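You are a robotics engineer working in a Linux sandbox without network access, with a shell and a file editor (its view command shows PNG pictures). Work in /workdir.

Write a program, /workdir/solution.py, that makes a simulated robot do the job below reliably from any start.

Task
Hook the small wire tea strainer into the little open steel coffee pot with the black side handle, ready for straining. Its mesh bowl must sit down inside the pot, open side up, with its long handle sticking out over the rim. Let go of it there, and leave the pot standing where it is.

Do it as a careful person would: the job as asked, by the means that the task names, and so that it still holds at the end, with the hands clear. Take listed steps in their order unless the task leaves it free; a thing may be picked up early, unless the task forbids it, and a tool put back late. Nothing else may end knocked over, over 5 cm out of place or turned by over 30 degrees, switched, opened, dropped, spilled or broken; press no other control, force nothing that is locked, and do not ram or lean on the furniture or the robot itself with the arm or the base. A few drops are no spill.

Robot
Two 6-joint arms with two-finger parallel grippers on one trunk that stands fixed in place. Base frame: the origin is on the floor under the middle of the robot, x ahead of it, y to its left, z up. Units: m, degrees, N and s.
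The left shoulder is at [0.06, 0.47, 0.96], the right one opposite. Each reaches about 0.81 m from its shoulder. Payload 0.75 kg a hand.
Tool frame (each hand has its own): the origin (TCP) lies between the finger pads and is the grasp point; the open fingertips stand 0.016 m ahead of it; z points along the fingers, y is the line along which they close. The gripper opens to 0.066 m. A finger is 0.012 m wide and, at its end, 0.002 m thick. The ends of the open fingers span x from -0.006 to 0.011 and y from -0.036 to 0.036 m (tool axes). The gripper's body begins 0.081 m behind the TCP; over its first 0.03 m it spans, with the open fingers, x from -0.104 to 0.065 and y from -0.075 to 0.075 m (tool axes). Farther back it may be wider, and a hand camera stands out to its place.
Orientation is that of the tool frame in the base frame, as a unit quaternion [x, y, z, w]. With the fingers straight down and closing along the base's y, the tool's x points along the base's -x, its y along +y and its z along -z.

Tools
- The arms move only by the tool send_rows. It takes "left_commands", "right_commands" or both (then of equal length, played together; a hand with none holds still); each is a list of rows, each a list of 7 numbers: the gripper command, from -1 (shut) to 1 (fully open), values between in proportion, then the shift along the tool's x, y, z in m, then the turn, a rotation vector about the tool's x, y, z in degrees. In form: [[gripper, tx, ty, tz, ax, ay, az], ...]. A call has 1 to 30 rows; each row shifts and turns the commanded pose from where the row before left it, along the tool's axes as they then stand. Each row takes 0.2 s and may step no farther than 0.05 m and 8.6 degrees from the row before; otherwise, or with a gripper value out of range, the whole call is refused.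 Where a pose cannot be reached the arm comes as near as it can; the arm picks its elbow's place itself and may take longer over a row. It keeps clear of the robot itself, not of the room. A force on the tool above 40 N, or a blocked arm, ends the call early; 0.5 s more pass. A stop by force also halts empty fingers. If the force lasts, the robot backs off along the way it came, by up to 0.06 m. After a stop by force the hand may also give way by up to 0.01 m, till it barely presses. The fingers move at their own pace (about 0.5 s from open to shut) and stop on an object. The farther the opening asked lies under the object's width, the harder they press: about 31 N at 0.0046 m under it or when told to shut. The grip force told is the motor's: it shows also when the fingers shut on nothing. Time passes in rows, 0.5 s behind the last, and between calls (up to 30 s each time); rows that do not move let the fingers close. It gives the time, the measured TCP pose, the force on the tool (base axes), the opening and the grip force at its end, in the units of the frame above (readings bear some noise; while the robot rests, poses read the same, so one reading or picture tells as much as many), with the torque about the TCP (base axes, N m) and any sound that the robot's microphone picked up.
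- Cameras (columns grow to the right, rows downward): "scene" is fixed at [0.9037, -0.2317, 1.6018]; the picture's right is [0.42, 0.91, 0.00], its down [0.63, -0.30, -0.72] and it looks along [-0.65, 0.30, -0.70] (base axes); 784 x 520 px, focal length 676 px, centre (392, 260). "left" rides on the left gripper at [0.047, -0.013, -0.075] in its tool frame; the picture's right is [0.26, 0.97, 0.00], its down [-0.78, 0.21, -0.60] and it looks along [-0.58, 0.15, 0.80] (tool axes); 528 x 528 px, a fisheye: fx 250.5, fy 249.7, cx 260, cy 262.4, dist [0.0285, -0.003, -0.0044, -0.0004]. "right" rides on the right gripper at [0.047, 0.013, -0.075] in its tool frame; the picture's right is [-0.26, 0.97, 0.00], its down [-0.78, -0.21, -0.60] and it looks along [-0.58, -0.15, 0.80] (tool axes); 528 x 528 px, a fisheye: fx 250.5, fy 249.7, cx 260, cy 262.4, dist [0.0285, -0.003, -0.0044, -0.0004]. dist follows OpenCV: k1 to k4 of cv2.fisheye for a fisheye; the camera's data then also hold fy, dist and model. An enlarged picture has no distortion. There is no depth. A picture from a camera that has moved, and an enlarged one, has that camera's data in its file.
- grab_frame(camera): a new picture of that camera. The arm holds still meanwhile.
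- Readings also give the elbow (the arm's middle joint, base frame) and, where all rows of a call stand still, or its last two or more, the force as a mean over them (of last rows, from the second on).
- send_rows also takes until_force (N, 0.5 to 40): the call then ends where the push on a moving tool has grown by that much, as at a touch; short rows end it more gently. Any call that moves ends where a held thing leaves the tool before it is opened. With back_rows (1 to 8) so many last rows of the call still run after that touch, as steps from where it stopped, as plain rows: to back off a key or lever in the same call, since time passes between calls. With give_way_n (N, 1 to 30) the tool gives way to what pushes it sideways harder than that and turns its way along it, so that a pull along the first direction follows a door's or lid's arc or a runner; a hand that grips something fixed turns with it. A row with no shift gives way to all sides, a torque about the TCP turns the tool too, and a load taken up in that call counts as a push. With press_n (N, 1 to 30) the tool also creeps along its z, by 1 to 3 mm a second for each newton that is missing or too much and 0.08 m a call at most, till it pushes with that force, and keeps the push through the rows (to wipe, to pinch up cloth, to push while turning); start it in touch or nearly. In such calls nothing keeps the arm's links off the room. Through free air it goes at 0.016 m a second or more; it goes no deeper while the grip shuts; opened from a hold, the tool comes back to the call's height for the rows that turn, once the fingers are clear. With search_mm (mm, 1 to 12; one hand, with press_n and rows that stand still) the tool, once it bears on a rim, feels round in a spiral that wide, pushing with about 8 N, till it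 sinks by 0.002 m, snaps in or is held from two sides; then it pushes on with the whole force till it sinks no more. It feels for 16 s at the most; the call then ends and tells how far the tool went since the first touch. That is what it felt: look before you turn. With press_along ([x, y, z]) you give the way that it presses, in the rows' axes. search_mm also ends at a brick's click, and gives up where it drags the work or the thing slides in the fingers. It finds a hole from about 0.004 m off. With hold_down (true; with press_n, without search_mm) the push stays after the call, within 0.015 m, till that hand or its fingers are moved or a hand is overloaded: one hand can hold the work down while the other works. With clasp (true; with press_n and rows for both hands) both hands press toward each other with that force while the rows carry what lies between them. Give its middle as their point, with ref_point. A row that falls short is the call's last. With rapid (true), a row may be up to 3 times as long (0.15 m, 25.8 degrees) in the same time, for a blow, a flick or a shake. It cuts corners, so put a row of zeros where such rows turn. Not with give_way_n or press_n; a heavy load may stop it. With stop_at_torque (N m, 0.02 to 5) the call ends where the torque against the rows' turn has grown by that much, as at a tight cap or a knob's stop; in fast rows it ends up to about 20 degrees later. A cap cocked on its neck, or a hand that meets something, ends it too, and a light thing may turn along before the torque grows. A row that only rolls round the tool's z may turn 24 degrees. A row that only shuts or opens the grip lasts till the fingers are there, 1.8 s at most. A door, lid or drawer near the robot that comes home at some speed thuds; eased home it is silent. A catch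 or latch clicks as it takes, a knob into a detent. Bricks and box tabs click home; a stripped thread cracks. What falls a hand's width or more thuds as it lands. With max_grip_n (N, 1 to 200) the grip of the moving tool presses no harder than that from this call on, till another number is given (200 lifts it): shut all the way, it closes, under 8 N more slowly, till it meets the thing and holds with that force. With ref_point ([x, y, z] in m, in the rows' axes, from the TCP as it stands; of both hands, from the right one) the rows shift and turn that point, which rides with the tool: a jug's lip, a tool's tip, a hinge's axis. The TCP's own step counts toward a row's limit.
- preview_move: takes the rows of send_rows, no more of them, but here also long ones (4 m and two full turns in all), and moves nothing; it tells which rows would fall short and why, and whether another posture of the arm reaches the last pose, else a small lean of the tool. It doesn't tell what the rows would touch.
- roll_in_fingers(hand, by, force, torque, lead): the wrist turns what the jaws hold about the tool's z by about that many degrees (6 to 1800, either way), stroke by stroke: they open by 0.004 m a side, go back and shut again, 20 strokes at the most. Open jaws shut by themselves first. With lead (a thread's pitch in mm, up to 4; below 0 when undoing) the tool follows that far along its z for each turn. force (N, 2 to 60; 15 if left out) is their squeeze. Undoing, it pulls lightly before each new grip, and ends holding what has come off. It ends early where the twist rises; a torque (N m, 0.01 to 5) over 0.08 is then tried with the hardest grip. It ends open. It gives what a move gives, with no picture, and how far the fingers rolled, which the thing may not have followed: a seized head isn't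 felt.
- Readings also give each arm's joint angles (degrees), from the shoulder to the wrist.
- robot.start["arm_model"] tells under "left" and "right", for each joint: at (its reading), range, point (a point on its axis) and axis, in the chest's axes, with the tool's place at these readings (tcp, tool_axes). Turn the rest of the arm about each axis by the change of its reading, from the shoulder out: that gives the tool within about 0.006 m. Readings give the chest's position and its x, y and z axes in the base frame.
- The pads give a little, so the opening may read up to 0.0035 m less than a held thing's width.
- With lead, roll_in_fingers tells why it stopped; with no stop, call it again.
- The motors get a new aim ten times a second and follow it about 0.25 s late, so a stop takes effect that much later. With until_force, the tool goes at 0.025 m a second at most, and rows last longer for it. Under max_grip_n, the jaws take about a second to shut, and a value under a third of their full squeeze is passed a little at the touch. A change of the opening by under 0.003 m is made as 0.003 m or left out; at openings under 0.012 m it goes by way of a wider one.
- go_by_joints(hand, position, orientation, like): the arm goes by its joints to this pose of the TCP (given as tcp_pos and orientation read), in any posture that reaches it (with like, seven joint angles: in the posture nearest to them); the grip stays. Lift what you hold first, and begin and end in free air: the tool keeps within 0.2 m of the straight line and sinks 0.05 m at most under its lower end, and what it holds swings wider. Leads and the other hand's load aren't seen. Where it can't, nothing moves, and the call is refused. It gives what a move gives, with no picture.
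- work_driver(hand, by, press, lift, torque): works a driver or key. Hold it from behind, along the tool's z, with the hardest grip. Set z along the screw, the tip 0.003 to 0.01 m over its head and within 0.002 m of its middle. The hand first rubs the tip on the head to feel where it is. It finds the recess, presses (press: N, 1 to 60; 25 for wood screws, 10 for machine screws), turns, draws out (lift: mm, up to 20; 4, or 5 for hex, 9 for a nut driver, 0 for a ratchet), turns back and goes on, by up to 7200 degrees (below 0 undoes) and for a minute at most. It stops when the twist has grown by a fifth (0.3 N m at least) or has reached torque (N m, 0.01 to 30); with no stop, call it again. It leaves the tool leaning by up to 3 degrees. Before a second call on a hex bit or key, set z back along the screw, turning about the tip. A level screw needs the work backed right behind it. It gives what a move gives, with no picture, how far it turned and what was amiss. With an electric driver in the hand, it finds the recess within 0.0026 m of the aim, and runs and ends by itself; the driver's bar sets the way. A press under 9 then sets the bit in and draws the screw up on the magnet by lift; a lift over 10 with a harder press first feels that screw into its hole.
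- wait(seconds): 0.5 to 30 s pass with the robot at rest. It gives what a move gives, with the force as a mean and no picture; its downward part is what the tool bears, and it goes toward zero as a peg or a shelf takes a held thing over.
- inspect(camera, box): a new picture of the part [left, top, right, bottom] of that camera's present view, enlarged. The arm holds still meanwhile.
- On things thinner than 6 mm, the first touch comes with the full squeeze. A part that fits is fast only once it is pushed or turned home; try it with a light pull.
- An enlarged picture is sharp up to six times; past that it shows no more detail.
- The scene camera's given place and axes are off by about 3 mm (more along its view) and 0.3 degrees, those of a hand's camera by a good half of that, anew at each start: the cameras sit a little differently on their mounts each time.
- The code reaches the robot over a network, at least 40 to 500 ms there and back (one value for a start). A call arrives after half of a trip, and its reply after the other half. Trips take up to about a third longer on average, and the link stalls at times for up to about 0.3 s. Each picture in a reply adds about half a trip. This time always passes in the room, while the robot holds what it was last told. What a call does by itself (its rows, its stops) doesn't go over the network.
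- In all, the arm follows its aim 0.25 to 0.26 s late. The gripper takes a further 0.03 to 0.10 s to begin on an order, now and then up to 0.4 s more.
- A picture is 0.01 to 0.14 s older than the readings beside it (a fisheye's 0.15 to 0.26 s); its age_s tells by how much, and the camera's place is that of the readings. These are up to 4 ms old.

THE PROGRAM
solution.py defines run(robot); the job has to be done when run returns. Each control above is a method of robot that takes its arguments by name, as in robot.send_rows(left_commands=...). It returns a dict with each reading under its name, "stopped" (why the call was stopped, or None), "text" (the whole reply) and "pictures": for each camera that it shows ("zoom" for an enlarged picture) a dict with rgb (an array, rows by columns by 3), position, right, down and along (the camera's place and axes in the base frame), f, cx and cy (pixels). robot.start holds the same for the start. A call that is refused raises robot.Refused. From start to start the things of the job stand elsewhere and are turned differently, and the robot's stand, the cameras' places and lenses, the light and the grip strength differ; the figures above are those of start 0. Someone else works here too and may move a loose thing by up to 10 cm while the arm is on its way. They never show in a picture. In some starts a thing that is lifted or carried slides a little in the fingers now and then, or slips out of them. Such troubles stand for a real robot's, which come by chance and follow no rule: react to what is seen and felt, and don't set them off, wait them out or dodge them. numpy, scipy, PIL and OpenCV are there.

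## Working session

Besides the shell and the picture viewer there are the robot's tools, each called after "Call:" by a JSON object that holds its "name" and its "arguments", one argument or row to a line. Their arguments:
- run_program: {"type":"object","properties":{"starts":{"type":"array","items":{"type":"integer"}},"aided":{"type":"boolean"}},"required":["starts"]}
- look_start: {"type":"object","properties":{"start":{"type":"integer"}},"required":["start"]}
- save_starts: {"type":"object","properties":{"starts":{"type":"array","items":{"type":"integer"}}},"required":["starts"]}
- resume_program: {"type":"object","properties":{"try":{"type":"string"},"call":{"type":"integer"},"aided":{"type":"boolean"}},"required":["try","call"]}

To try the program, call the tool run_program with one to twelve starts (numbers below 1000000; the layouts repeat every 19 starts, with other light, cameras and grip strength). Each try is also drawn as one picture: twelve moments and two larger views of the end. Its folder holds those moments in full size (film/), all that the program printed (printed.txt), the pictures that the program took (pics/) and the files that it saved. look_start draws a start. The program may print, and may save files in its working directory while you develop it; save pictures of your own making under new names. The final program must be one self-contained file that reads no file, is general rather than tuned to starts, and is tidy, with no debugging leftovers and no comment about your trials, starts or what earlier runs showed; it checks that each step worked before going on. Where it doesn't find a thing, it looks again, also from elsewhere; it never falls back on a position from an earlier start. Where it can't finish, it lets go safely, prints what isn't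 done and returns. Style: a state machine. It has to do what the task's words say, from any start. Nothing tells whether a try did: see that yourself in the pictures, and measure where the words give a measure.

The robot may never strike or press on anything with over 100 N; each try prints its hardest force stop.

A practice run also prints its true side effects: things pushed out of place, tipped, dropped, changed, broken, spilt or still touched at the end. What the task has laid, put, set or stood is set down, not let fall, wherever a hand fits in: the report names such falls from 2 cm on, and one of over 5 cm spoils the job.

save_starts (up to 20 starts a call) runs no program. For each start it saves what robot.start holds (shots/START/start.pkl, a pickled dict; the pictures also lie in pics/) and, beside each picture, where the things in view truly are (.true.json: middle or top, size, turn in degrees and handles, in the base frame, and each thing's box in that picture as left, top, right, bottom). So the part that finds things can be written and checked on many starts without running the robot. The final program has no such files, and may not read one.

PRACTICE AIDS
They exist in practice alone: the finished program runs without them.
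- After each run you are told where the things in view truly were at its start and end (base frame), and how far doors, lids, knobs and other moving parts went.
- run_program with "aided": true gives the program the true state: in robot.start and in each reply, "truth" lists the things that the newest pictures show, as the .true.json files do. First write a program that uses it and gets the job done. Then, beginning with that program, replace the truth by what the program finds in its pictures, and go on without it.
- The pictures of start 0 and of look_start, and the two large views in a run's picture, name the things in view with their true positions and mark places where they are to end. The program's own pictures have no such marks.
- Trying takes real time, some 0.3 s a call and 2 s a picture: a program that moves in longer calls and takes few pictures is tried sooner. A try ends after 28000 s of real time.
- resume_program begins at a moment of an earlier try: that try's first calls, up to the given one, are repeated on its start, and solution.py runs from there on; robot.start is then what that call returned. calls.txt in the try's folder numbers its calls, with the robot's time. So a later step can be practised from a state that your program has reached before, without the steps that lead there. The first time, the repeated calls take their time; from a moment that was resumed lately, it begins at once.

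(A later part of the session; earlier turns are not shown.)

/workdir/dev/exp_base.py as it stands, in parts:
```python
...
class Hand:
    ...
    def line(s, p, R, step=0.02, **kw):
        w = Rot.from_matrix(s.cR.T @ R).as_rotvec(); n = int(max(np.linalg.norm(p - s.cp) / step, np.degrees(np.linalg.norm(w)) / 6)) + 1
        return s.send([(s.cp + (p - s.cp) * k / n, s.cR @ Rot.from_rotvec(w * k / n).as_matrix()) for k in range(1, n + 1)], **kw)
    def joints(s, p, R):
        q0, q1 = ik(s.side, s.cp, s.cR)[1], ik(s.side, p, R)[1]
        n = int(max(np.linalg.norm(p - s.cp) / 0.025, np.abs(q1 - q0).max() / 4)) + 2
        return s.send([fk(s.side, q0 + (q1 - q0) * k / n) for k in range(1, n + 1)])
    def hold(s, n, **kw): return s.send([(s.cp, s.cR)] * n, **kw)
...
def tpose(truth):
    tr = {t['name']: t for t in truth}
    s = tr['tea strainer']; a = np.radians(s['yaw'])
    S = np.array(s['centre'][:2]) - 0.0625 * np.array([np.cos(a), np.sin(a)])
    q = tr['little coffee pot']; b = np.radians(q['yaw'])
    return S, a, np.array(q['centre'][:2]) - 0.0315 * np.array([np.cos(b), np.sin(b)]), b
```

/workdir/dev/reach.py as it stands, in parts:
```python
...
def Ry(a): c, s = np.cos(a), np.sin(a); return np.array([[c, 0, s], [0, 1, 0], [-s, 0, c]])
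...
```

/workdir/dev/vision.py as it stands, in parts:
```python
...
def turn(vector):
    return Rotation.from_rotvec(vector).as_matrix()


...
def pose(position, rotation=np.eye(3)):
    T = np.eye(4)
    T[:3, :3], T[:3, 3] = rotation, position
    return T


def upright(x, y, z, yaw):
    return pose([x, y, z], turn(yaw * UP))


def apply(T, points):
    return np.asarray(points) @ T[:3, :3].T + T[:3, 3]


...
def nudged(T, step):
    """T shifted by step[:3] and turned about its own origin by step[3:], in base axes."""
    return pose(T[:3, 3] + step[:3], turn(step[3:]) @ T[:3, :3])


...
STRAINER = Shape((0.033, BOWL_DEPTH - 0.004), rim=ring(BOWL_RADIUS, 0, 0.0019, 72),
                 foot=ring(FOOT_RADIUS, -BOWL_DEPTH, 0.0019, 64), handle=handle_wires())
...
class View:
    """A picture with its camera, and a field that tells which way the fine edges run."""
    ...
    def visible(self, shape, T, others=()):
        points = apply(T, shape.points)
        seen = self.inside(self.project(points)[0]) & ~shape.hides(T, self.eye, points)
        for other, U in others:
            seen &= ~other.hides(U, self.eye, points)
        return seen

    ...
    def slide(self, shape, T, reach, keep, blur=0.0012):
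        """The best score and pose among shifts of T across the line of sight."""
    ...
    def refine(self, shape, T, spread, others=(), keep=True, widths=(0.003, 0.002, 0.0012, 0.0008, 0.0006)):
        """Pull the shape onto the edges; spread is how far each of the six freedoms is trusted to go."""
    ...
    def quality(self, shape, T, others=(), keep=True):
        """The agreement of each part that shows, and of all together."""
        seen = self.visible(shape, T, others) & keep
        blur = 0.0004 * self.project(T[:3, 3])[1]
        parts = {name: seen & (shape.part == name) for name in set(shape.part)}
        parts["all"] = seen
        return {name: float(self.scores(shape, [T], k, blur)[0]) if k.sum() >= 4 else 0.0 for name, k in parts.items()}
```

```bash
cd /workdir; cat > dev/exp2.py <<'EOF'
from exp_base import *
from vision import *
np.set_printoptions(suppress=True, linewidth=200)
LOG = open('log.txt', 'w')
def log(*a): print(*a, file=LOG, flush=True)
def fish_box(pic, pts, pad=12):
    c = (pts - pic['position']) @ np.array([pic['right'], pic['down'], pic['along']]).T
    r = np.hypot(c[:, 0], c[:, 1]); th = np.arctan2(r, c[:, 2])
    u = c[:, :2] / r[:, None] * (th * (1 + 0.0285 * th ** 2) * pic['f'])[:, None] + [pic['cx'], pic['cy']]
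    lo, hi = u.min(0) - pad, u.max(0) + pad
    m, h = (lo + hi) / 2, min((hi - lo).max() / 2, 200)
    m = np.clip(m, h, 528 - h)
    return [int(v) for v in (*(m - h), *(m + h))]
def campose(p): return pose(p['position'], np.array([p['right'], p['down'], p['along']]).T)
def run(robot, variant):
    S, a, P, b = tpose(robot.start['truth'])
    h = Hand(robot, 'left')
    pic0 = robot.start['pictures']['left']
    mount = np.linalg.inv(pose(h.p, h.R)) @ campose(pic0)
    def st(tag, r=None):
        r = r or h.r
        t = {t['name']: t for t in r.get('truth', [])}
        s = t.get('tea strainer'); log(tag, h.r['clock'], s and (s['centre'], s['yaw'], s['tilt']), h.r['left_opening'], h.r['left_finger_force'], h.r['stopped'])
        return r['truth']
    def look(T0, search):
        C = pose(h.p, h.R) @ mount
        pic = dict(pic0, position=C[:3, 3], right=C[:3, 0], down=C[:3, 1], along=C[:3, 2])
        pts = apply(T0, STRAINER.points[STRAINER.points[:, 0] < 0.13])
        p = robot.inspect(camera='left', box=fish_box(pic, pts, 35))['pictures']['zoom']; v = View(p)
        keep = v.visible(STRAINER, T0)
        if search: T0 = max((v.slide(STRAINER, nudged(T0, np.r_[0, 0, 0, x, y, z]), 0.025, keep, 0.0016) for x in (-.06, 0, .06) for y in (-.06, 0, .06) for z in (-.06, 0, .06)), key=lambda x: x[0])[1]
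        T = v.refine(STRAINER, T0, [0.01] * 3 + [0.1] * 3)
        tool = campose(p) @ np.linalg.inv(mount)
        E = np.linalg.inv(G) @ np.linalg.inv(tool) @ T if False else Gs @ np.linalg.inv(tool) @ T
        log('   seen', round(v.quality(STRAINER, T)['all'], 2), 'tool in strainer', ((np.linalg.inv(T) @ tool)[:3, 3] * 1e3).round(1), Rot.from_matrix(E[:3, :3]).as_rotvec(degrees=True).round(1))
        return T, np.linalg.inv(tool) @ T
    th = np.radians(38); flipdown = np.diag([1., -1, -1]); opening = 1
    if variant == 'A': Gs = pose([0.11, 0, -0.001], Ry(th) @ flipdown)
    if variant == 'A9': Gs = pose([0.09, 0, -0.001], Ry(th) @ flipdown)
    if variant == 'C': Gs = pose([0.09, 0.010, 0.002], Ry(th) @ flipdown); opening = 0.02 / 0.033 - 1
    if variant == 'B': Gs = pose([0.0, 0.034, 0.002], Ry(np.radians(30)) @ flipdown); opening = 0.04 / 0.033 - 1
    G = np.linalg.inv(Gs)
    T = upright(*S, 0.931, a)
    def goal(T, dz): X = T @ Gs; return X[:3, 3] + [0, 0, dz], X[:3, :3]
    h.grip = opening
    h.joints(*goal(T, 0.09))
    S, a, P, b = tpose(st('scene', robot.grab_frame(camera='scene'))); T = upright(*S, 0.931, a)
    h.line(*goal(T, 0.09)); h.line(*goal(T, 0.045), 0.01)
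    T, _ = look(T, True)
    h.line(*goal(T, 0.07)); h.line(*goal(T, 0.022), 0.01)
    T, _ = look(T, False)
    p, R = goal(T, 0); h.line(p - [0, 0, 0.005], R, 0.007)
    T, H = look(T, False)
    h.grip = -1; h.hold(5); st('shut')
    T, H = look(T, False)
    p, R = h.cp, h.cR
    for k in (1, 2): h.line(p + [0, 0, 0.055 * k], R, 0.01); st('up')
    T, H = look(pose(h.p, h.R) @ H, False)
    y0 = np.arctan2(0.47 - P[1], 0.06 - P[0])
    y = y0 if np.cos(y0 - b) < 0.7 else b + np.sign(np.sin(y0 - b)) * 0.8
    p0, R0 = h.cp, h.cR
    p1, R1 = goal(upright(*P, 0.931, y), 0.11)
    w = Rot.from_matrix(R0.T @ R1).as_rotvec()
    for k in (1, 2, 3, 4):
        h.line(p0 + (p1 - p0) * k / 4, R0 @ turn(w * k / 4)); st('carry')
        if h.r['stopped']: log(h.r['text'][-300:]); robot.grab_frame(camera='scene'); return
    T, H = look(pose(h.p, h.R) @ H, False)
    h.line(p1 - [0, 0, 0.02], R1); st('down')
    h.line(p1, R1); st('up')
    st('end', robot.grab_frame(camera='scene'))
EOF
cat > solution.py <<'EOF'
import sys; sys.path.insert(0, '/workdir/dev')
import exp2
def run(robot): exp2.run(robot, 'A')
EOF
```

```text
(no output)
```

Call:
{"name": "run_program", "arguments": {
  "starts": [39,20,58,77,96,115,134,153],
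  "aided": true
}}

```text
start 39: the program ran to its end; ended at 31 s after 24 calls; force stops 0; side effects: tea strainer is still touched; picture: runs/007_start39/film.png
truly, at the start (base frame, m): tea strainer middle [0.44, 0.303, 0.906], turned 95.0 degrees; coffee pot top [0.437, 0.039, 0.884], turned -2.0 degrees; little coffee pot middle [0.468, 0.038, 0.931], turned -2.0 degrees
truly, at the end (base frame, m): tea strainer middle [0.392, 0.088, 1.012], turned 128.0 degrees; coffee pot top [0.437, 0.039, 0.884], turned -2.0 degrees; little coffee pot middle [0.468, 0.038, 0.931], turned -2.0 degrees; nutcracker lever middle [0.74, 0.234, 1.054], turned to -49.9 degrees (shut -50.0, open 18.0); lever nutcracker middle [0.74, 0.21, 0.916], turned -90.0 degrees; brass mortar middle [0.75, -0.07, 0.931], turned -90.0 degrees; cutlery drawer middle [0.589, 0.348, 0.72], slid to 0.0 (shut 0.0, open 0.35)
truly, parts that move: nutcracker lever turns from -50 (shut) to 18 (open) degrees: -49.9 at the start, -49.9 to -49.9 on the way, -49.9 at the end; cutlery drawer slides from 0 (shut) to 350 (open) mm: 0 at the start, 0 to 0 on the way, 0 at the end; spoon drawer slides from 0 (shut) to 350 (open) mm: 0 at the start, 0 to 0 on the way, 0 at the end

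start 20: the program ran to its end; ended at 31 s after 24 calls; force stops 0; side effects: tea strainer is still touched; picture: runs/007_start20/film.png
truly, at the start (base frame, m): tea strainer middle [0.44, 0.303, 0.906], turned 95.0 degrees; coffee pot top [0.437, 0.039, 0.884], turned -2.0 degrees; little coffee pot middle [0.468, 0.038, 0.931], turned -2.0 degrees
truly, at the end (base frame, m): tea strainer middle [0.394, 0.085, 1.009], turned 128.0 degrees; coffee pot top [0.437, 0.039, 0.884], turned -2.0 degrees; little coffee pot middle [0.468, 0.038, 0.931], turned -2.0 degrees; nutcracker lever middle [0.74, 0.234, 1.054], turned to -49.9 degrees (shut -50.0, open 18.0); lever nutcracker middle [0.74, 0.21, 0.916], turned -90.0 degrees; cutlery drawer middle [0.589, 0.348, 0.72], slid to 0.0 (shut 0.0, open 0.35); brass mortar middle [0.75, -0.07, 0.931], turned -90.0 degrees
truly, parts that move: nutcracker lever turns from -50 (shut) to 18 (open) degrees: -49.9 at the start, -49.9 to -49.9 on the way, -49.9 at the end; cutlery drawer slides from 0 (shut) to 350 (open) mm: 0 at the start, 0 to 0 on the way, 0 at the end; spoon drawer slides from 0 (shut) to 350 (open) mm: 0 at the start, 0 to 0 on the way, 0 at the end

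start 58: the program ran to its end; ended at 29 s after 24 calls; force stops 0; side effects: tea strainer is still touched; picture: runs/007_start58/film.png
truly, at the start (base frame, m): tea strainer middle [0.44, 0.303, 0.906], turned 95.0 degrees; coffee pot top [0.437, 0.039, 0.884], turned -2.0 degrees; little coffee pot middle [0.468, 0.038, 0.931], turned -2.0 degrees
truly, at the end (base frame, m): tea strainer middle [0.395, 0.086, 1.011], turned 129.0 degrees; coffee pot top [0.437, 0.039, 0.884], turned -2.0 degrees; little coffee pot middle [0.468, 0.038, 0.931], turned -2.0 degrees; nutcracker lever middle [0.74, 0.234, 1.054], turned to -49.9 degrees (shut -50.0, open 18.0); lever nutcracker middle [0.74, 0.21, 0.916], turned -90.0 degrees; cutlery drawer middle [0.589, 0.348, 0.72], slid to 0.0 (shut 0.0, open 0.35); brass mortar middle [0.75, -0.07, 0.931], turned -90.0 degrees
truly, parts that move: nutcracker lever turns from -50 (shut) to 18 (open) degrees: -49.9 at the start, -49.9 to -49.9 on the way, -49.9 at the end; cutlery drawer slides from 0 (shut) to 350 (open) mm: 0 at the start, 0 to 0 on the way, 0 at the end; spoon drawer slides from 0 (shut) to 350 (open) mm: 0 at the start, 0 to 0 on the way, 0 at the end

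start 77: the program ran to its end; ended at 41 s after 24 calls; force stops 0; side effects: tea strainer is still touched; picture: runs/007_start77/film.png
truly, at the start (base frame, m): tea strainer middle [0.44, 0.303, 0.906], turned 95.0 degrees; coffee pot top [0.437, 0.039, 0.884], turned -2.0 degrees; little coffee pot middle [0.468, 0.038, 0.931], turned -2.0 degrees
truly, at the end (base frame, m): tea strainer middle [0.391, 0.089, 1.007], turned 128.0 degrees; coffee pot top [0.437, 0.039, 0.884], turned -2.0 degrees; little coffee pot middle [0.468, 0.038, 0.931], turned -2.0 degrees; nutcracker lever middle [0.74, 0.234, 1.054], turned to -49.9 degrees (shut -50.0, open 18.0); lever nutcracker middle [0.74, 0.21, 0.916], turned -90.0 degrees; cutlery drawer middle [0.589, 0.348, 0.72], slid to 0.0 (shut 0.0, open 0.35); brass mortar middle [0.75, -0.07, 0.931], turned -90.0 degrees
truly, parts that move: nutcracker lever turns from -50 (shut) to 18 (open) degrees: -49.9 at the start, -49.9 to -49.9 on the way, -49.9 at the end; cutlery drawer slides from 0 (shut) to 350 (open) mm: 0 at the start, 0 to 0 on the way, 0 at the end; spoon drawer slides from 0 (shut) to 350 (open) mm: 0 at the start, 0 to 0 on the way, 0 at the end

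start 96: the program ran to its end; ended at 40 s after 24 calls; force stops 0; side effects: tea strainer is still touched; picture: runs/007_start96/film.png
truly, at the start (base frame, m): tea strainer middle [0.44, 0.303, 0.906], turned 95.0 degrees; coffee pot top [0.437, 0.039, 0.884], turned -2.0 degrees; little coffee pot middle [0.468, 0.038, 0.931], turned -2.0 degrees
truly, at the end (base frame, m): tea strainer middle [0.393, 0.087, 1.011], turned 128.0 degrees; coffee pot top [0.437, 0.039, 0.884], turned -2.0 degrees; little coffee pot middle [0.468, 0.038, 0.931], turned -2.0 degrees; nutcracker lever middle [0.74, 0.234, 1.054], turned to -49.9 degrees (shut -50.0, open 18.0); lever nutcracker middle [0.74, 0.21, 0.916], turned -90.0 degrees; cutlery drawer middle [0.589, 0.348, 0.72], slid to 0.0 (shut 0.0, open 0.35); brass mortar middle [0.75, -0.07, 0.931], turned -90.0 degrees
truly, parts that move: nutcracker lever turns from -50 (shut) to 18 (open) degrees: -49.9 at the start, -49.9 to -49.9 on the way, -49.9 at the end; cutlery drawer slides from 0 (shut) to 350 (open) mm: 0 at the start, 0 to 0 on the way, 0 at the end; spoon drawer slides from 0 (shut) to 350 (open) mm: 0 at the start, 0 to 0 on the way, 0 at the end

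start 115: the program ran to its end; ended at 31 s after 24 calls; force stops 0; side effects: tea strainer is still touched; picture: runs/007_start115/film.png
truly, at the start (base frame, m): tea strainer middle [0.44, 0.303, 0.906], turned 95.0 degrees; coffee pot top [0.437, 0.039, 0.884], turned -2.0 degrees; little coffee pot middle [0.468, 0.038, 0.931], turned -2.0 degrees
truly, at the end (base frame, m): tea strainer middle [0.393, 0.086, 1.012], turned 128.0 degrees; coffee pot top [0.437, 0.039, 0.884], turned -2.0 degrees; little coffee pot middle [0.468, 0.038, 0.931], turned -2.0 degrees; nutcracker lever middle [0.74, 0.234, 1.054], turned to -49.9 degrees (shut -50.0, open 18.0); lever nutcracker middle [0.74, 0.21, 0.916], turned -90.0 degrees; cutlery drawer middle [0.589, 0.348, 0.72], slid to 0.0 (shut 0.0, open 0.35); brass mortar middle [0.75, -0.07, 0.931], turned -90.0 degrees
truly, parts that move: nutcracker lever turns from -50 (shut) to 18 (open) degrees: -49.9 at the start, -49.9 to -49.9 on the way, -49.9 at the end; cutlery drawer slides from 0 (shut) to 350 (open) mm: 0 at the start, 0 to 0 on the way, 0 at the end; spoon drawer slides from 0 (shut) to 350 (open) mm: 0 at the start, 0 to 0 on the way, 0 at the end

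start 134: the program ran to its end; ended at 35 s after 24 calls; force stops 0; side effects: tea strainer is still touched; picture: runs/007_start134/film.png
truly, at the start (base frame, m): tea strainer middle [0.44, 0.303, 0.906], turned 95.0 degrees; coffee pot top [0.437, 0.039, 0.884], turned -2.0 degrees; little coffee pot middle [0.468, 0.038, 0.931], turned -2.0 degrees
truly, at the end (base frame, m): tea strainer middle [0.394, 0.083, 1.009], turned 127.0 degrees; coffee pot top [0.437, 0.039, 0.884], turned -2.0 degrees; little coffee pot middle [0.468, 0.038, 0.931], turned -2.0 degrees; nutcracker lever middle [0.74, 0.234, 1.054], turned to -49.9 degrees (shut -50.0, open 18.0); lever nutcracker middle [0.74, 0.21, 0.916], turned -90.0 degrees; cutlery drawer middle [0.589, 0.348, 0.72], slid to 0.0 (shut 0.0, open 0.35); brass mortar middle [0.75, -0.07, 0.931], turned -90.0 degrees
truly, parts that move: nutcracker lever turns from -50 (shut) to 18 (open) degrees: -49.9 at the start, -49.9 to -49.9 on the way, -49.9 at the end; cutlery drawer slides from 0 (shut) to 350 (open) mm: 0 at the start, 0 to 0 on the way, 0 at the end; spoon drawer slides from 0 (shut) to 350 (open) mm: 0 at the start, 0 to 0 on the way, 0 at the end

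start 153: the program ran to its end; ended at 30 s after 24 calls; force stops 0; side effects: tea strainer is still touched; picture: runs/007_start153/film.png
truly, at the start (base frame, m): tea strainer middle [0.44, 0.303, 0.906], turned 95.0 degrees; coffee pot top [0.437, 0.039, 0.884], turned -2.0 degrees; little coffee pot middle [0.468, 0.038, 0.931], turned -2.0 degrees
truly, at the end (base frame, m): tea strainer middle [0.389, 0.088, 1.011], turned 126.0 degrees; coffee pot top [0.437, 0.039, 0.884], turned -2.0 degrees; little coffee pot middle [0.468, 0.038, 0.931], turned -2.0 degrees; nutcracker lever middle [0.74, 0.234, 1.054], turned to -49.9 degrees (shut -50.0, open 18.0); lever nutcracker middle [0.74, 0.21, 0.916], turned -90.0 degrees; cutlery drawer middle [0.589, 0.348, 0.72], slid to 0.0 (shut 0.0, open 0.35); brass mortar middle [0.75, -0.07, 0.931], turned -90.0 degrees
truly, parts that move: nutcracker lever turns from -50 (shut) to 18 (open) degrees: -49.9 at the start, -49.9 to -49.9 on the way, -49.9 at the end; cutlery drawer slides from 0 (shut) to 350 (open) mm: 0 at the start, 0 to 0 on the way, 0 at the end; spoon drawer slides from 0 (shut) to 350 (open) mm: 0 at the start, 0 to 0 on the way, 0 at the end
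```

```bash
cd /workdir; for i in 39 20; do echo == $i; cut -c1-110 runs/007_start$i/log.txt; done; for i in 58 77 96 115 134 153; do echo == $i; grep seen runs/007_start$i/log.txt | tail -4 | cut -c1-90; grep -v seen runs/007_start$i/log.txt | awk '{printf "%s/%s ", $(NF-3), $(NF-2)}'; echo; done
```

```text
== 39
scene 9.0 ([0.44, 0.303, 0.906], 95.0, 0) 0.0659 0.1 None
   seen 0.64 tool in strainer [109.7  -1.3  50.2] [3.9 0.  4.9]
   seen 0.6 tool in strainer [110.    2.2  26.5] [ 0.2 -0.6  0.4]
   seen 0.45 tool in strainer [109.6  -0.2  -1.6] [ 0.5 -0.9  0. ]
shut 19.2 ([0.439, 0.303, 0.906], 97.0, 0) 0.0192 26.5 None
   seen 0.31 tool in strainer [108.7  -2.2  -3.3] [ 0.3 -0.8  0.9]
up 21.3 ([0.435, 0.303, 0.944], 97.0, 2) 0.0192 25.9 None
up 23.2 ([0.437, 0.303, 1.0], 97.0, 2) 0.0192 25.7 None
   seen 0.26 tool in strainer [107.   -2.2  -3.6] [-0.1 -0.9  1. ]
carry 24.8 ([0.428, 0.248, 1.008], 104.0, 1) 0.0192 26.3 None
carry 26.1 ([0.418, 0.192, 1.009], 112.0, 1) 0.0192 25.7 None
carry 27.4 ([0.402, 0.141, 1.008], 120.0, 3) 0.0192 26.3 None
carry 28.6 ([0.392, 0.09, 1.018], 128.0, 3) 0.0192 25.6 None
   seen 0.31 tool in strainer [109.2  -1.7  -2.9] [ 1.  -1.1  1. ]
down 30.0 ([0.394, 0.087, 1.006], 128.0, 3) 0.0192 25.9 None
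up 31.1 ([0.392, 0.088, 1.011], 128.0, 4) 0.0192 25.8 None
end 31.1 ([0.392, 0.088, 1.012], 128.0, 4) 0.0192 25.8 None
== 20
scene 8.8 ([0.44, 0.303, 0.906], 95.0, 0) 0.0659 0.1 None
   seen 0.54 tool in strainer [105.7   1.4  51.8] [4.1 0.1 4.9]
   seen 0.52 tool in strainer [107.6   3.7  27.6] [ 0.4 -0.7  0.3]
   seen 0.43 tool in strainer [107.6   1.8   0.1] [ 0.1 -0.7  0.2]
shut 18.3 ([0.44, 0.303, 0.906], 96.0, 0) 0.0195 33.2 None
   seen 0.29 tool in strainer [108.3   1.1  -0.6] [-0.3 -0.5  1. ]
up 20.4 ([0.435, 0.303, 0.944], 96.0, 2) 0.0193 32.5 None
up 22.2 ([0.437, 0.304, 0.998], 96.0, 2) 0.0193 32.7 None
   seen 0.29 tool in strainer [107.7   1.3  -0.4] [-0.3 -0.2  0.9]
carry 23.8 ([0.429, 0.249, 1.007], 104.0, 1) 0.0193 33.1 None
carry 25.3 ([0.419, 0.193, 1.007], 112.0, 1) 0.0193 33.2 None
carry 26.7 ([0.405, 0.14, 1.006], 119.0, 2) 0.0193 32.7 None
carry 28.1 ([0.393, 0.087, 1.017], 128.0, 4) 0.0193 32.3 None
   seen 0.27 tool in strainer [104.1  -0.1  -2.3] [-0.3 -1.1  0.9]
down 29.3 ([0.395, 0.084, 1.004], 128.0, 4) 0.0193 33.2 None
up 30.4 ([0.394, 0.085, 1.009], 128.0, 4) 0.0193 33.0 None
end 30.4 ([0.394, 0.085, 1.009], 128.0, 4) 0.0193 33.0 None
== 58
   seen 0.44 tool in strainer [108.2   0.4  -1.6] [ 0.3 -0.8  0.3]
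   seen 0.3 tool in strainer [107.5  -2.9  -4.1] [ 0.5 -0.7  2.3]
   seen 0.27 tool in strainer [107.1  -2.7  -4.2] [-0.1 -0.4  2.6]
   seen 0.27 tool in strainer [108.1  -2.7  -3.9] [ 0.3 -0.8  2.5]
0)/0.066 0)/0.0192 2)/0.0192 2)/0.0192 1)/0.0192 1)/0.0192 2)/0.0192 3)/0.0192 3)/0.0192 3)/0.0192 3)/0.0192 
== 77
   seen 0.45 tool in strainer [108.6   0.6  -1.1] [ 0.5 -0.7  0. ]
   seen 0.34 tool in strainer [108.   -0.7  -1.6] [-0.1 -0.6  0.7]
   seen 0.28 tool in strainer [107.5  -0.4  -1.4] [ 0.5 -0.4  0.6]
   seen 0.32 tool in strainer [106.4  -0.1  -0.9] [ 1.3 -0.5  0.2]
0)/0.0659 0)/0.0203 3)/0.0203 2)/0.0203 1)/0.0203 1)/0.0203 2)/0.0203 3)/0.0203 3)/0.0203 4)/0.0203 4)/0.0203 
== 96
   seen 0.43 tool in strainer [110.1   0.9  -3.5] [ 0.2 -0.6  0.5]
   seen 0.31 tool in strainer [109.1  -2.   -4.5] [ 0.5 -0.5  1.4]
   seen 0.27 tool in strainer [108.   -1.9  -4.7] [-0.5 -0.6  1.6]
   seen 0.31 tool in strainer [109.3  -1.6  -4.1] [ 0.8 -0.9  1.5]
0)/0.066 0)/0.0192 3)/0.0192 2)/0.0192 1)/0.0192 2)/0.0192 2)/0.0192 3)/0.0192 3)/0.0192 4)/0.0192 4)/0.0192 
== 115
   seen 0.44 tool in strainer [109.9  -1.1  -1.6] [ 0.3 -0.8  0.2]
   seen 0.3 tool in strainer [109.3  -2.1  -2.5] [-0.3 -0.5  0.7]
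   seen 0.3 tool in strainer [110.1  -1.5  -1.9] [ 0.  -0.2  1.1]
   seen 0.3 tool in strainer [109.1  -1.7  -2. ] [ 0.6 -0.6  0.9]
0)/0.0661 0)/0.0196 2)/0.0196 2)/0.0196 1)/0.0196 1)/0.0196 2)/0.0196 3)/0.0196 3)/0.0196 3)/0.0196 4)/0.0196 
== 134
   seen 0.45 tool in strainer [111.1  -0.3  -0.3] [ 0.3 -0.7  0.4]
   seen 0.32 tool in strainer [110.6  -0.9  -2.1] [ 0.2 -0.5  0.5]
   seen 0.31 tool in strainer [110.9  -0.8  -2. ] [ 0.3 -0.5  0.6]
   seen 0.35 tool in strainer [111.3  -0.6  -1.8] [ 1.1 -0.9  0.6]
0)/0.066 0)/0.0192 2)/0.0192 2)/0.0192 1)/0.0192 1)/0.0192 2)/0.0192 3)/0.0192 3)/0.0192 3)/0.0192 3)/0.0192 
== 153
   seen 0.44 tool in strainer [109.2  -0.5  -1.4] [ 0.2 -0.4  0.2]
   seen 0.27 tool in strainer [108.3   0.5  -2.1] [-0.5 -0.3 -0.5]
   seen 0.26 tool in strainer [107.1   0.7  -2.1] [-0.4 -0.  -0.6]
   seen 0.28 tool in strainer [104.3   0.4  -2.8] [ 0.3 -0.5 -0.5]
0)/0.0661 1)/0.0198 2)/0.0198 2)/0.0198 1)/0.0198 1)/0.0198 2)/0.0198 3)/0.0198 3)/0.0198 3)/0.0198 3)/0.0198 
```

```bash
cd /workdir; ls; ls dev runs; cat dev/vision.py
```

```text
dev
pics
runs
shots
solution.py
start0
dev:
__pycache__
common.py
draw.py
exp2.py
exp_base.py
kin.py
meas.py
mont.py
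polar.py
reach.py
rect.py
t1.py
t2.py
vision.py

runs:
002_start0
003_start1
003_start11
003_start14
003_start18
003_start5
003_start9
004_start1
005_start1
006_start1
006_start12
006_start20
006_start22
006_start24
006_start3
006_start31
006_start39
006_start5
006_start50
007_start115
007_start134
007_start153
007_start20
007_start39
007_start58
007_start77
007_start96
import cv2
import numpy as np
from scipy.ndimage import gaussian_filter1d
from scipy.spatial.transform import Rotation

UP = np.array([0.0, 0.0, 1.0])

# Sizes in metres.  Each thing's origin is the middle of its rim, x along its handle, z up.
BOWL_RADIUS, FOOT_RADIUS, BOWL_DEPTH, RIM_HEIGHT = 0.0362, 0.0322, 0.049, 0.051
HANDLE_LENGTH = 0.159
POT_RADIUS, POT_HEIGHT = 0.0396, 0.0645
POT_GRIP = np.array([[0.059, 0.0, 0.011], [0.099, 0.0, 0.024]])
POT_GRIP_RADIUS = 0.015


def turn(vector):
    return Rotation.from_rotvec(vector).as_matrix()


def unit(v):
    return v / (np.linalg.norm(v, axis=-1, keepdims=True) + 1e-12)


def pose(position, rotation=np.eye(3)):
    T = np.eye(4)
    T[:3, :3], T[:3, 3] = rotation, position
    return T


def upright(x, y, z, yaw):
    return pose([x, y, z], turn(yaw * UP))


def apply(T, points):
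    return np.asarray(points) @ T[:3, :3].T + T[:3, 3]


def yaw_of(T):
    return np.arctan2(T[1, 0], T[0, 0])


def tilt_of(T):
    return np.degrees(np.arccos(np.clip(T[2, 2], -1, 1)))


def nudged(T, step):
    """T shifted by step[:3] and turned about its own origin by step[3:], in base axes."""
    return pose(T[:3, 3] + step[:3], turn(step[3:]) @ T[:3, :3])


def ring(radius, z, thick, count):
    a = np.linspace(0, 2 * np.pi, count, endpoint=False)
    return np.c_[radius * np.cos(a), radius * np.sin(a), z + 0 * a, -np.sin(a), np.cos(a), 0 * a, thick + 0 * a]


def rod(start, end, thick, count):
    start, end = np.array(start, float), np.array(end, float)
    along = (np.arange(count)[:, None] + 0.5) / count
    return np.c_[start + along * (end - start), np.tile([*unit(end - start), thick], (count, 1))]


class Shape:
    """A thing as sampled wires (place, direction, half thickness) round an open, opaque cup."""

    def __init__(self, cup, **parts):
        self.cup = cup
        rows = np.vstack(list(parts.values()))
        self.points, self.tangents, self.thick = rows[:, :3], rows[:, 3:6], rows[:, 6]
        self.part = np.concatenate([[name] * len(p) for name, p in parts.items()])

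    def hides(self, T, eye, points):
        """Which of the points lie behind the cup's wall as seen from the eye."""
        radius, depth = self.cup
        inverse = np.linalg.inv(T)
        p = apply(inverse, points)
        d = unit(apply(inverse, eye) - p)
        a, b = (d[:, :2] ** 2).sum(1) + 1e-9, (p[:, :2] * d[:, :2]).sum(1)
        root = b * b - a * ((p[:, :2] ** 2).sum(1) - radius ** 2)
        hidden = np.zeros(len(p), bool)
        for sign in (-1, 1):
            t = (-b + sign * np.sqrt(np.maximum(root, 0))) / a
            z = p[:, 2] + t * d[:, 2]
            hidden |= (root > 0) & (t > 0.008) & (z < -0.002) & (z > -depth)
        return hidden


def handle_wires():
    wires = []
    for s in (-1, 1):
        wires += [rod([0.038, s * 0.0119, 0], [0.145, s * 0.008, 0], 0.0014, 30),
                  rod([0.145, s * 0.008, 0], [HANDLE_LENGTH, 0, 0], 0.0014, 6)]
    return np.vstack(wires)


STRAINER = Shape((0.033, BOWL_DEPTH - 0.004), rim=ring(BOWL_RADIUS, 0, 0.0019, 72),
                 foot=ring(FOOT_RADIUS, -BOWL_DEPTH, 0.0019, 64), handle=handle_wires())
POT = Shape((0.0395, POT_HEIGHT), rim=ring(POT_RADIUS, 0, 0.0011, 96),
            stem=rod([0.042, 0, -0.003], [0.057, 0, 0.009], 0.004, 4), grip=rod(*POT_GRIP, POT_GRIP_RADIUS, 12))


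class View:
    """A picture with its camera, and a field that tells which way the fine edges run."""

    def __init__(self, picture):
        self.rgb = picture["rgb"]
        self.eye = np.asarray(picture["position"], float)
        self.axes = unit(np.array([picture["right"], picture["down"], picture["along"]], float))
        self.f, self.centre = picture["f"], np.array([picture["cx"], picture["cy"]]) - 0.5
        self.fields = {}
        light = np.log(self.rgb.astype(np.float32).mean(2) + 24)
        detail = cv2.GaussianBlur(light, (0, 0), 0.9) - cv2.GaussianBlur(light, (0, 0), 2.0)
        gx, gy = cv2.Scharr(detail, -1, 1, 0), cv2.Scharr(detail, -1, 0, 1)
        power = cv2.GaussianBlur(gx * gx + gy * gy, (0, 0), 1.0)
        self.edges = np.dstack([gx * gx - gy * gy, 2 * gx * gy]) / (power + np.median(power) + 1e-6)[..., None]

    def field(self, blur):
        blur = round(2 ** (round(2 * np.log2(max(blur, 0.7))) / 2), 2)
        if blur not in self.fields:
            self.fields[blur] = cv2.GaussianBlur(self.edges, (0, 0), blur) - cv2.blur(self.edges, (101, 101))
        return self.fields[blur]

    def project(self, points):
        """Pixels of the points, and the pixels that a metre spans there."""
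        c = (points - self.eye) @ self.axes.T
        scale = self.f / np.maximum(c[..., 2], 0.005)
        return c[..., :2] * scale[..., None] + self.centre, scale

    def inside(self, pixels):
        return ((pixels > 2) & (pixels < np.array(self.rgb.shape[1::-1]) - 3)).all(-1)

    def outline(self, points, tangents):
        """Pixels, normals in the picture and scales of wire samples."""
        pixels, scale = self.project(points)
        run = unit(self.project(points + 1e-3 * tangents)[0] - pixels)
        return pixels, run[..., ::-1] * [1, -1], scale

    def agreement(self, pixels, normals, blur):
        """From -1 to 1: how well the edges at these pixels run across these normals."""
        grid = pixels.reshape(len(pixels), -1, 2).astype(np.float32)
        field = cv2.remap(self.field(blur), grid, None, cv2.INTER_LINEAR).reshape(pixels.shape)
        nx, ny = normals[..., 0], normals[..., 1]
        return field[..., 0] * (nx * nx - ny * ny) + field[..., 1] * 2 * nx * ny

    def visible(self, shape, T, others=()):
        points = apply(T, shape.points)
        seen = self.inside(self.project(points)[0]) & ~shape.hides(T, self.eye, points)
        for other, U in others:
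            seen &= ~other.hides(U, self.eye, points)
        return seen

    def scores(self, shape, poses, keep, blur):
        """The mean agreement of the kept samples for each of many poses."""
        poses = np.asarray(poses)
        out = []
        for chunk in np.array_split(poses, len(poses) // 2000 + 1):
            R = chunk[:, :3, :3].transpose(0, 2, 1)
            pixels, normals, scale = self.outline(shape.points[keep] @ R + chunk[:, None, :3, 3], shape.tangents[keep] @ R)
            side = (shape.thick[keep] * scale)[..., None] * normals
            out.append(sum(self.agreement(pixels + s * side, normals, blur) for s in (-0.9, 0.9)).mean(1) / 2)
        return np.concatenate(out)

    def slide(self, shape, T, reach, keep, blur=0.0012):
        """The best score and pose among shifts of T across the line of sight."""
        pixels, normals, scale = self.outline(apply(T, shape.points[keep]), shape.tangents[keep] @ T[:3, :3].T)
        middle = self.project(T[:3, 3])[1]
        line = np.arange(-int(reach / blur), int(reach / blur) + 1) * blur
        shifts = np.stack(np.meshgrid(line, line), -1).reshape(-1, 2)
        shifts = shifts[np.linalg.norm(shifts, axis=1) <= reach]
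        moved = pixels + shifts[:, None] * scale[:, None]
        side = (shape.thick[keep] * scale)[:, None] * normals
        score = sum(self.agreement(moved + s * side, normals, 0.6 * blur * middle) for s in (-0.9, 0.9)).mean(1) / 2
        best = np.argmax(score)
        return score[best], pose(T[:3, 3] + shifts[best] @ self.axes[:2], T[:3, :3])

    def refine(self, shape, T, spread, others=(), keep=True, widths=(0.003, 0.002, 0.0012, 0.0008, 0.0006)):
        """Pull the shape onto the edges; spread is how far each of the six freedoms is trusted to go."""
        total, stiff = np.zeros(6), np.diag(1 / np.asarray(spread, float) ** 2)
        for width in widths:
            seen = self.visible(shape, T, others) & keep
            if seen.sum() < 12:
                break
            arms = shape.points[seen] @ T[:3, :3].T
            points = arms + T[:3, 3]
            pixels, normals, scale = self.outline(points, shape.tangents[seen] @ T[:3, :3].T)
            rays = (points - self.eye) * (scale / self.f)[:, None]
            flat = normals @ self.axes[:2]
            across = flat - (rays * flat).sum(1)[:, None] * self.axes[2]
            J = np.hstack([across, np.cross(arms, across)])
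            offsets = np.linspace(-3.5, 3.5, 43) * width
            fit = 0
            for s in (-0.9, 0.9):
                reach = (offsets + s * shape.thick[seen, None]) * scale[:, None]
                fit = fit + self.agreement(pixels[:, None] + reach[..., None] * normals[:, None], normals[:, None],
                                           0.3 * width * np.median(scale)) / 2
            liking = np.exp(6 * gaussian_filter1d(fit, 1.2, axis=0))
            step = np.zeros(6)
            for _ in range(12):
                window = np.exp(-0.5 * ((offsets - (J @ step)[:, None]) / width) ** 2)
                share = window * liking / (window * (liking + 4)).sum(1, keepdims=True).clip(1e-9)
                weight = share.sum(1) / (3 * width) ** 2
                aim = (share @ offsets) / share.sum(1).clip(1e-9)
                step = np.linalg.solve(J.T @ (weight[:, None] * J) + stiff, J.T @ (weight * aim) - stiff @ total)
            T, total = nudged(T, step), total + step
        return T

    def quality(self, shape, T, others=(), keep=True):
        """The agreement of each part that shows, and of all together."""
        seen = self.visible(shape, T, others) & keep
        blur = 0.0004 * self.project(T[:3, 3])[1]
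        parts = {name: seen & (shape.part == name) for name in set(shape.part)}
        parts["all"] = seen
        return {name: float(self.scores(shape, [T], k, blur)[0]) if k.sum() >= 4 else 0.0 for name, k in parts.items()}
```

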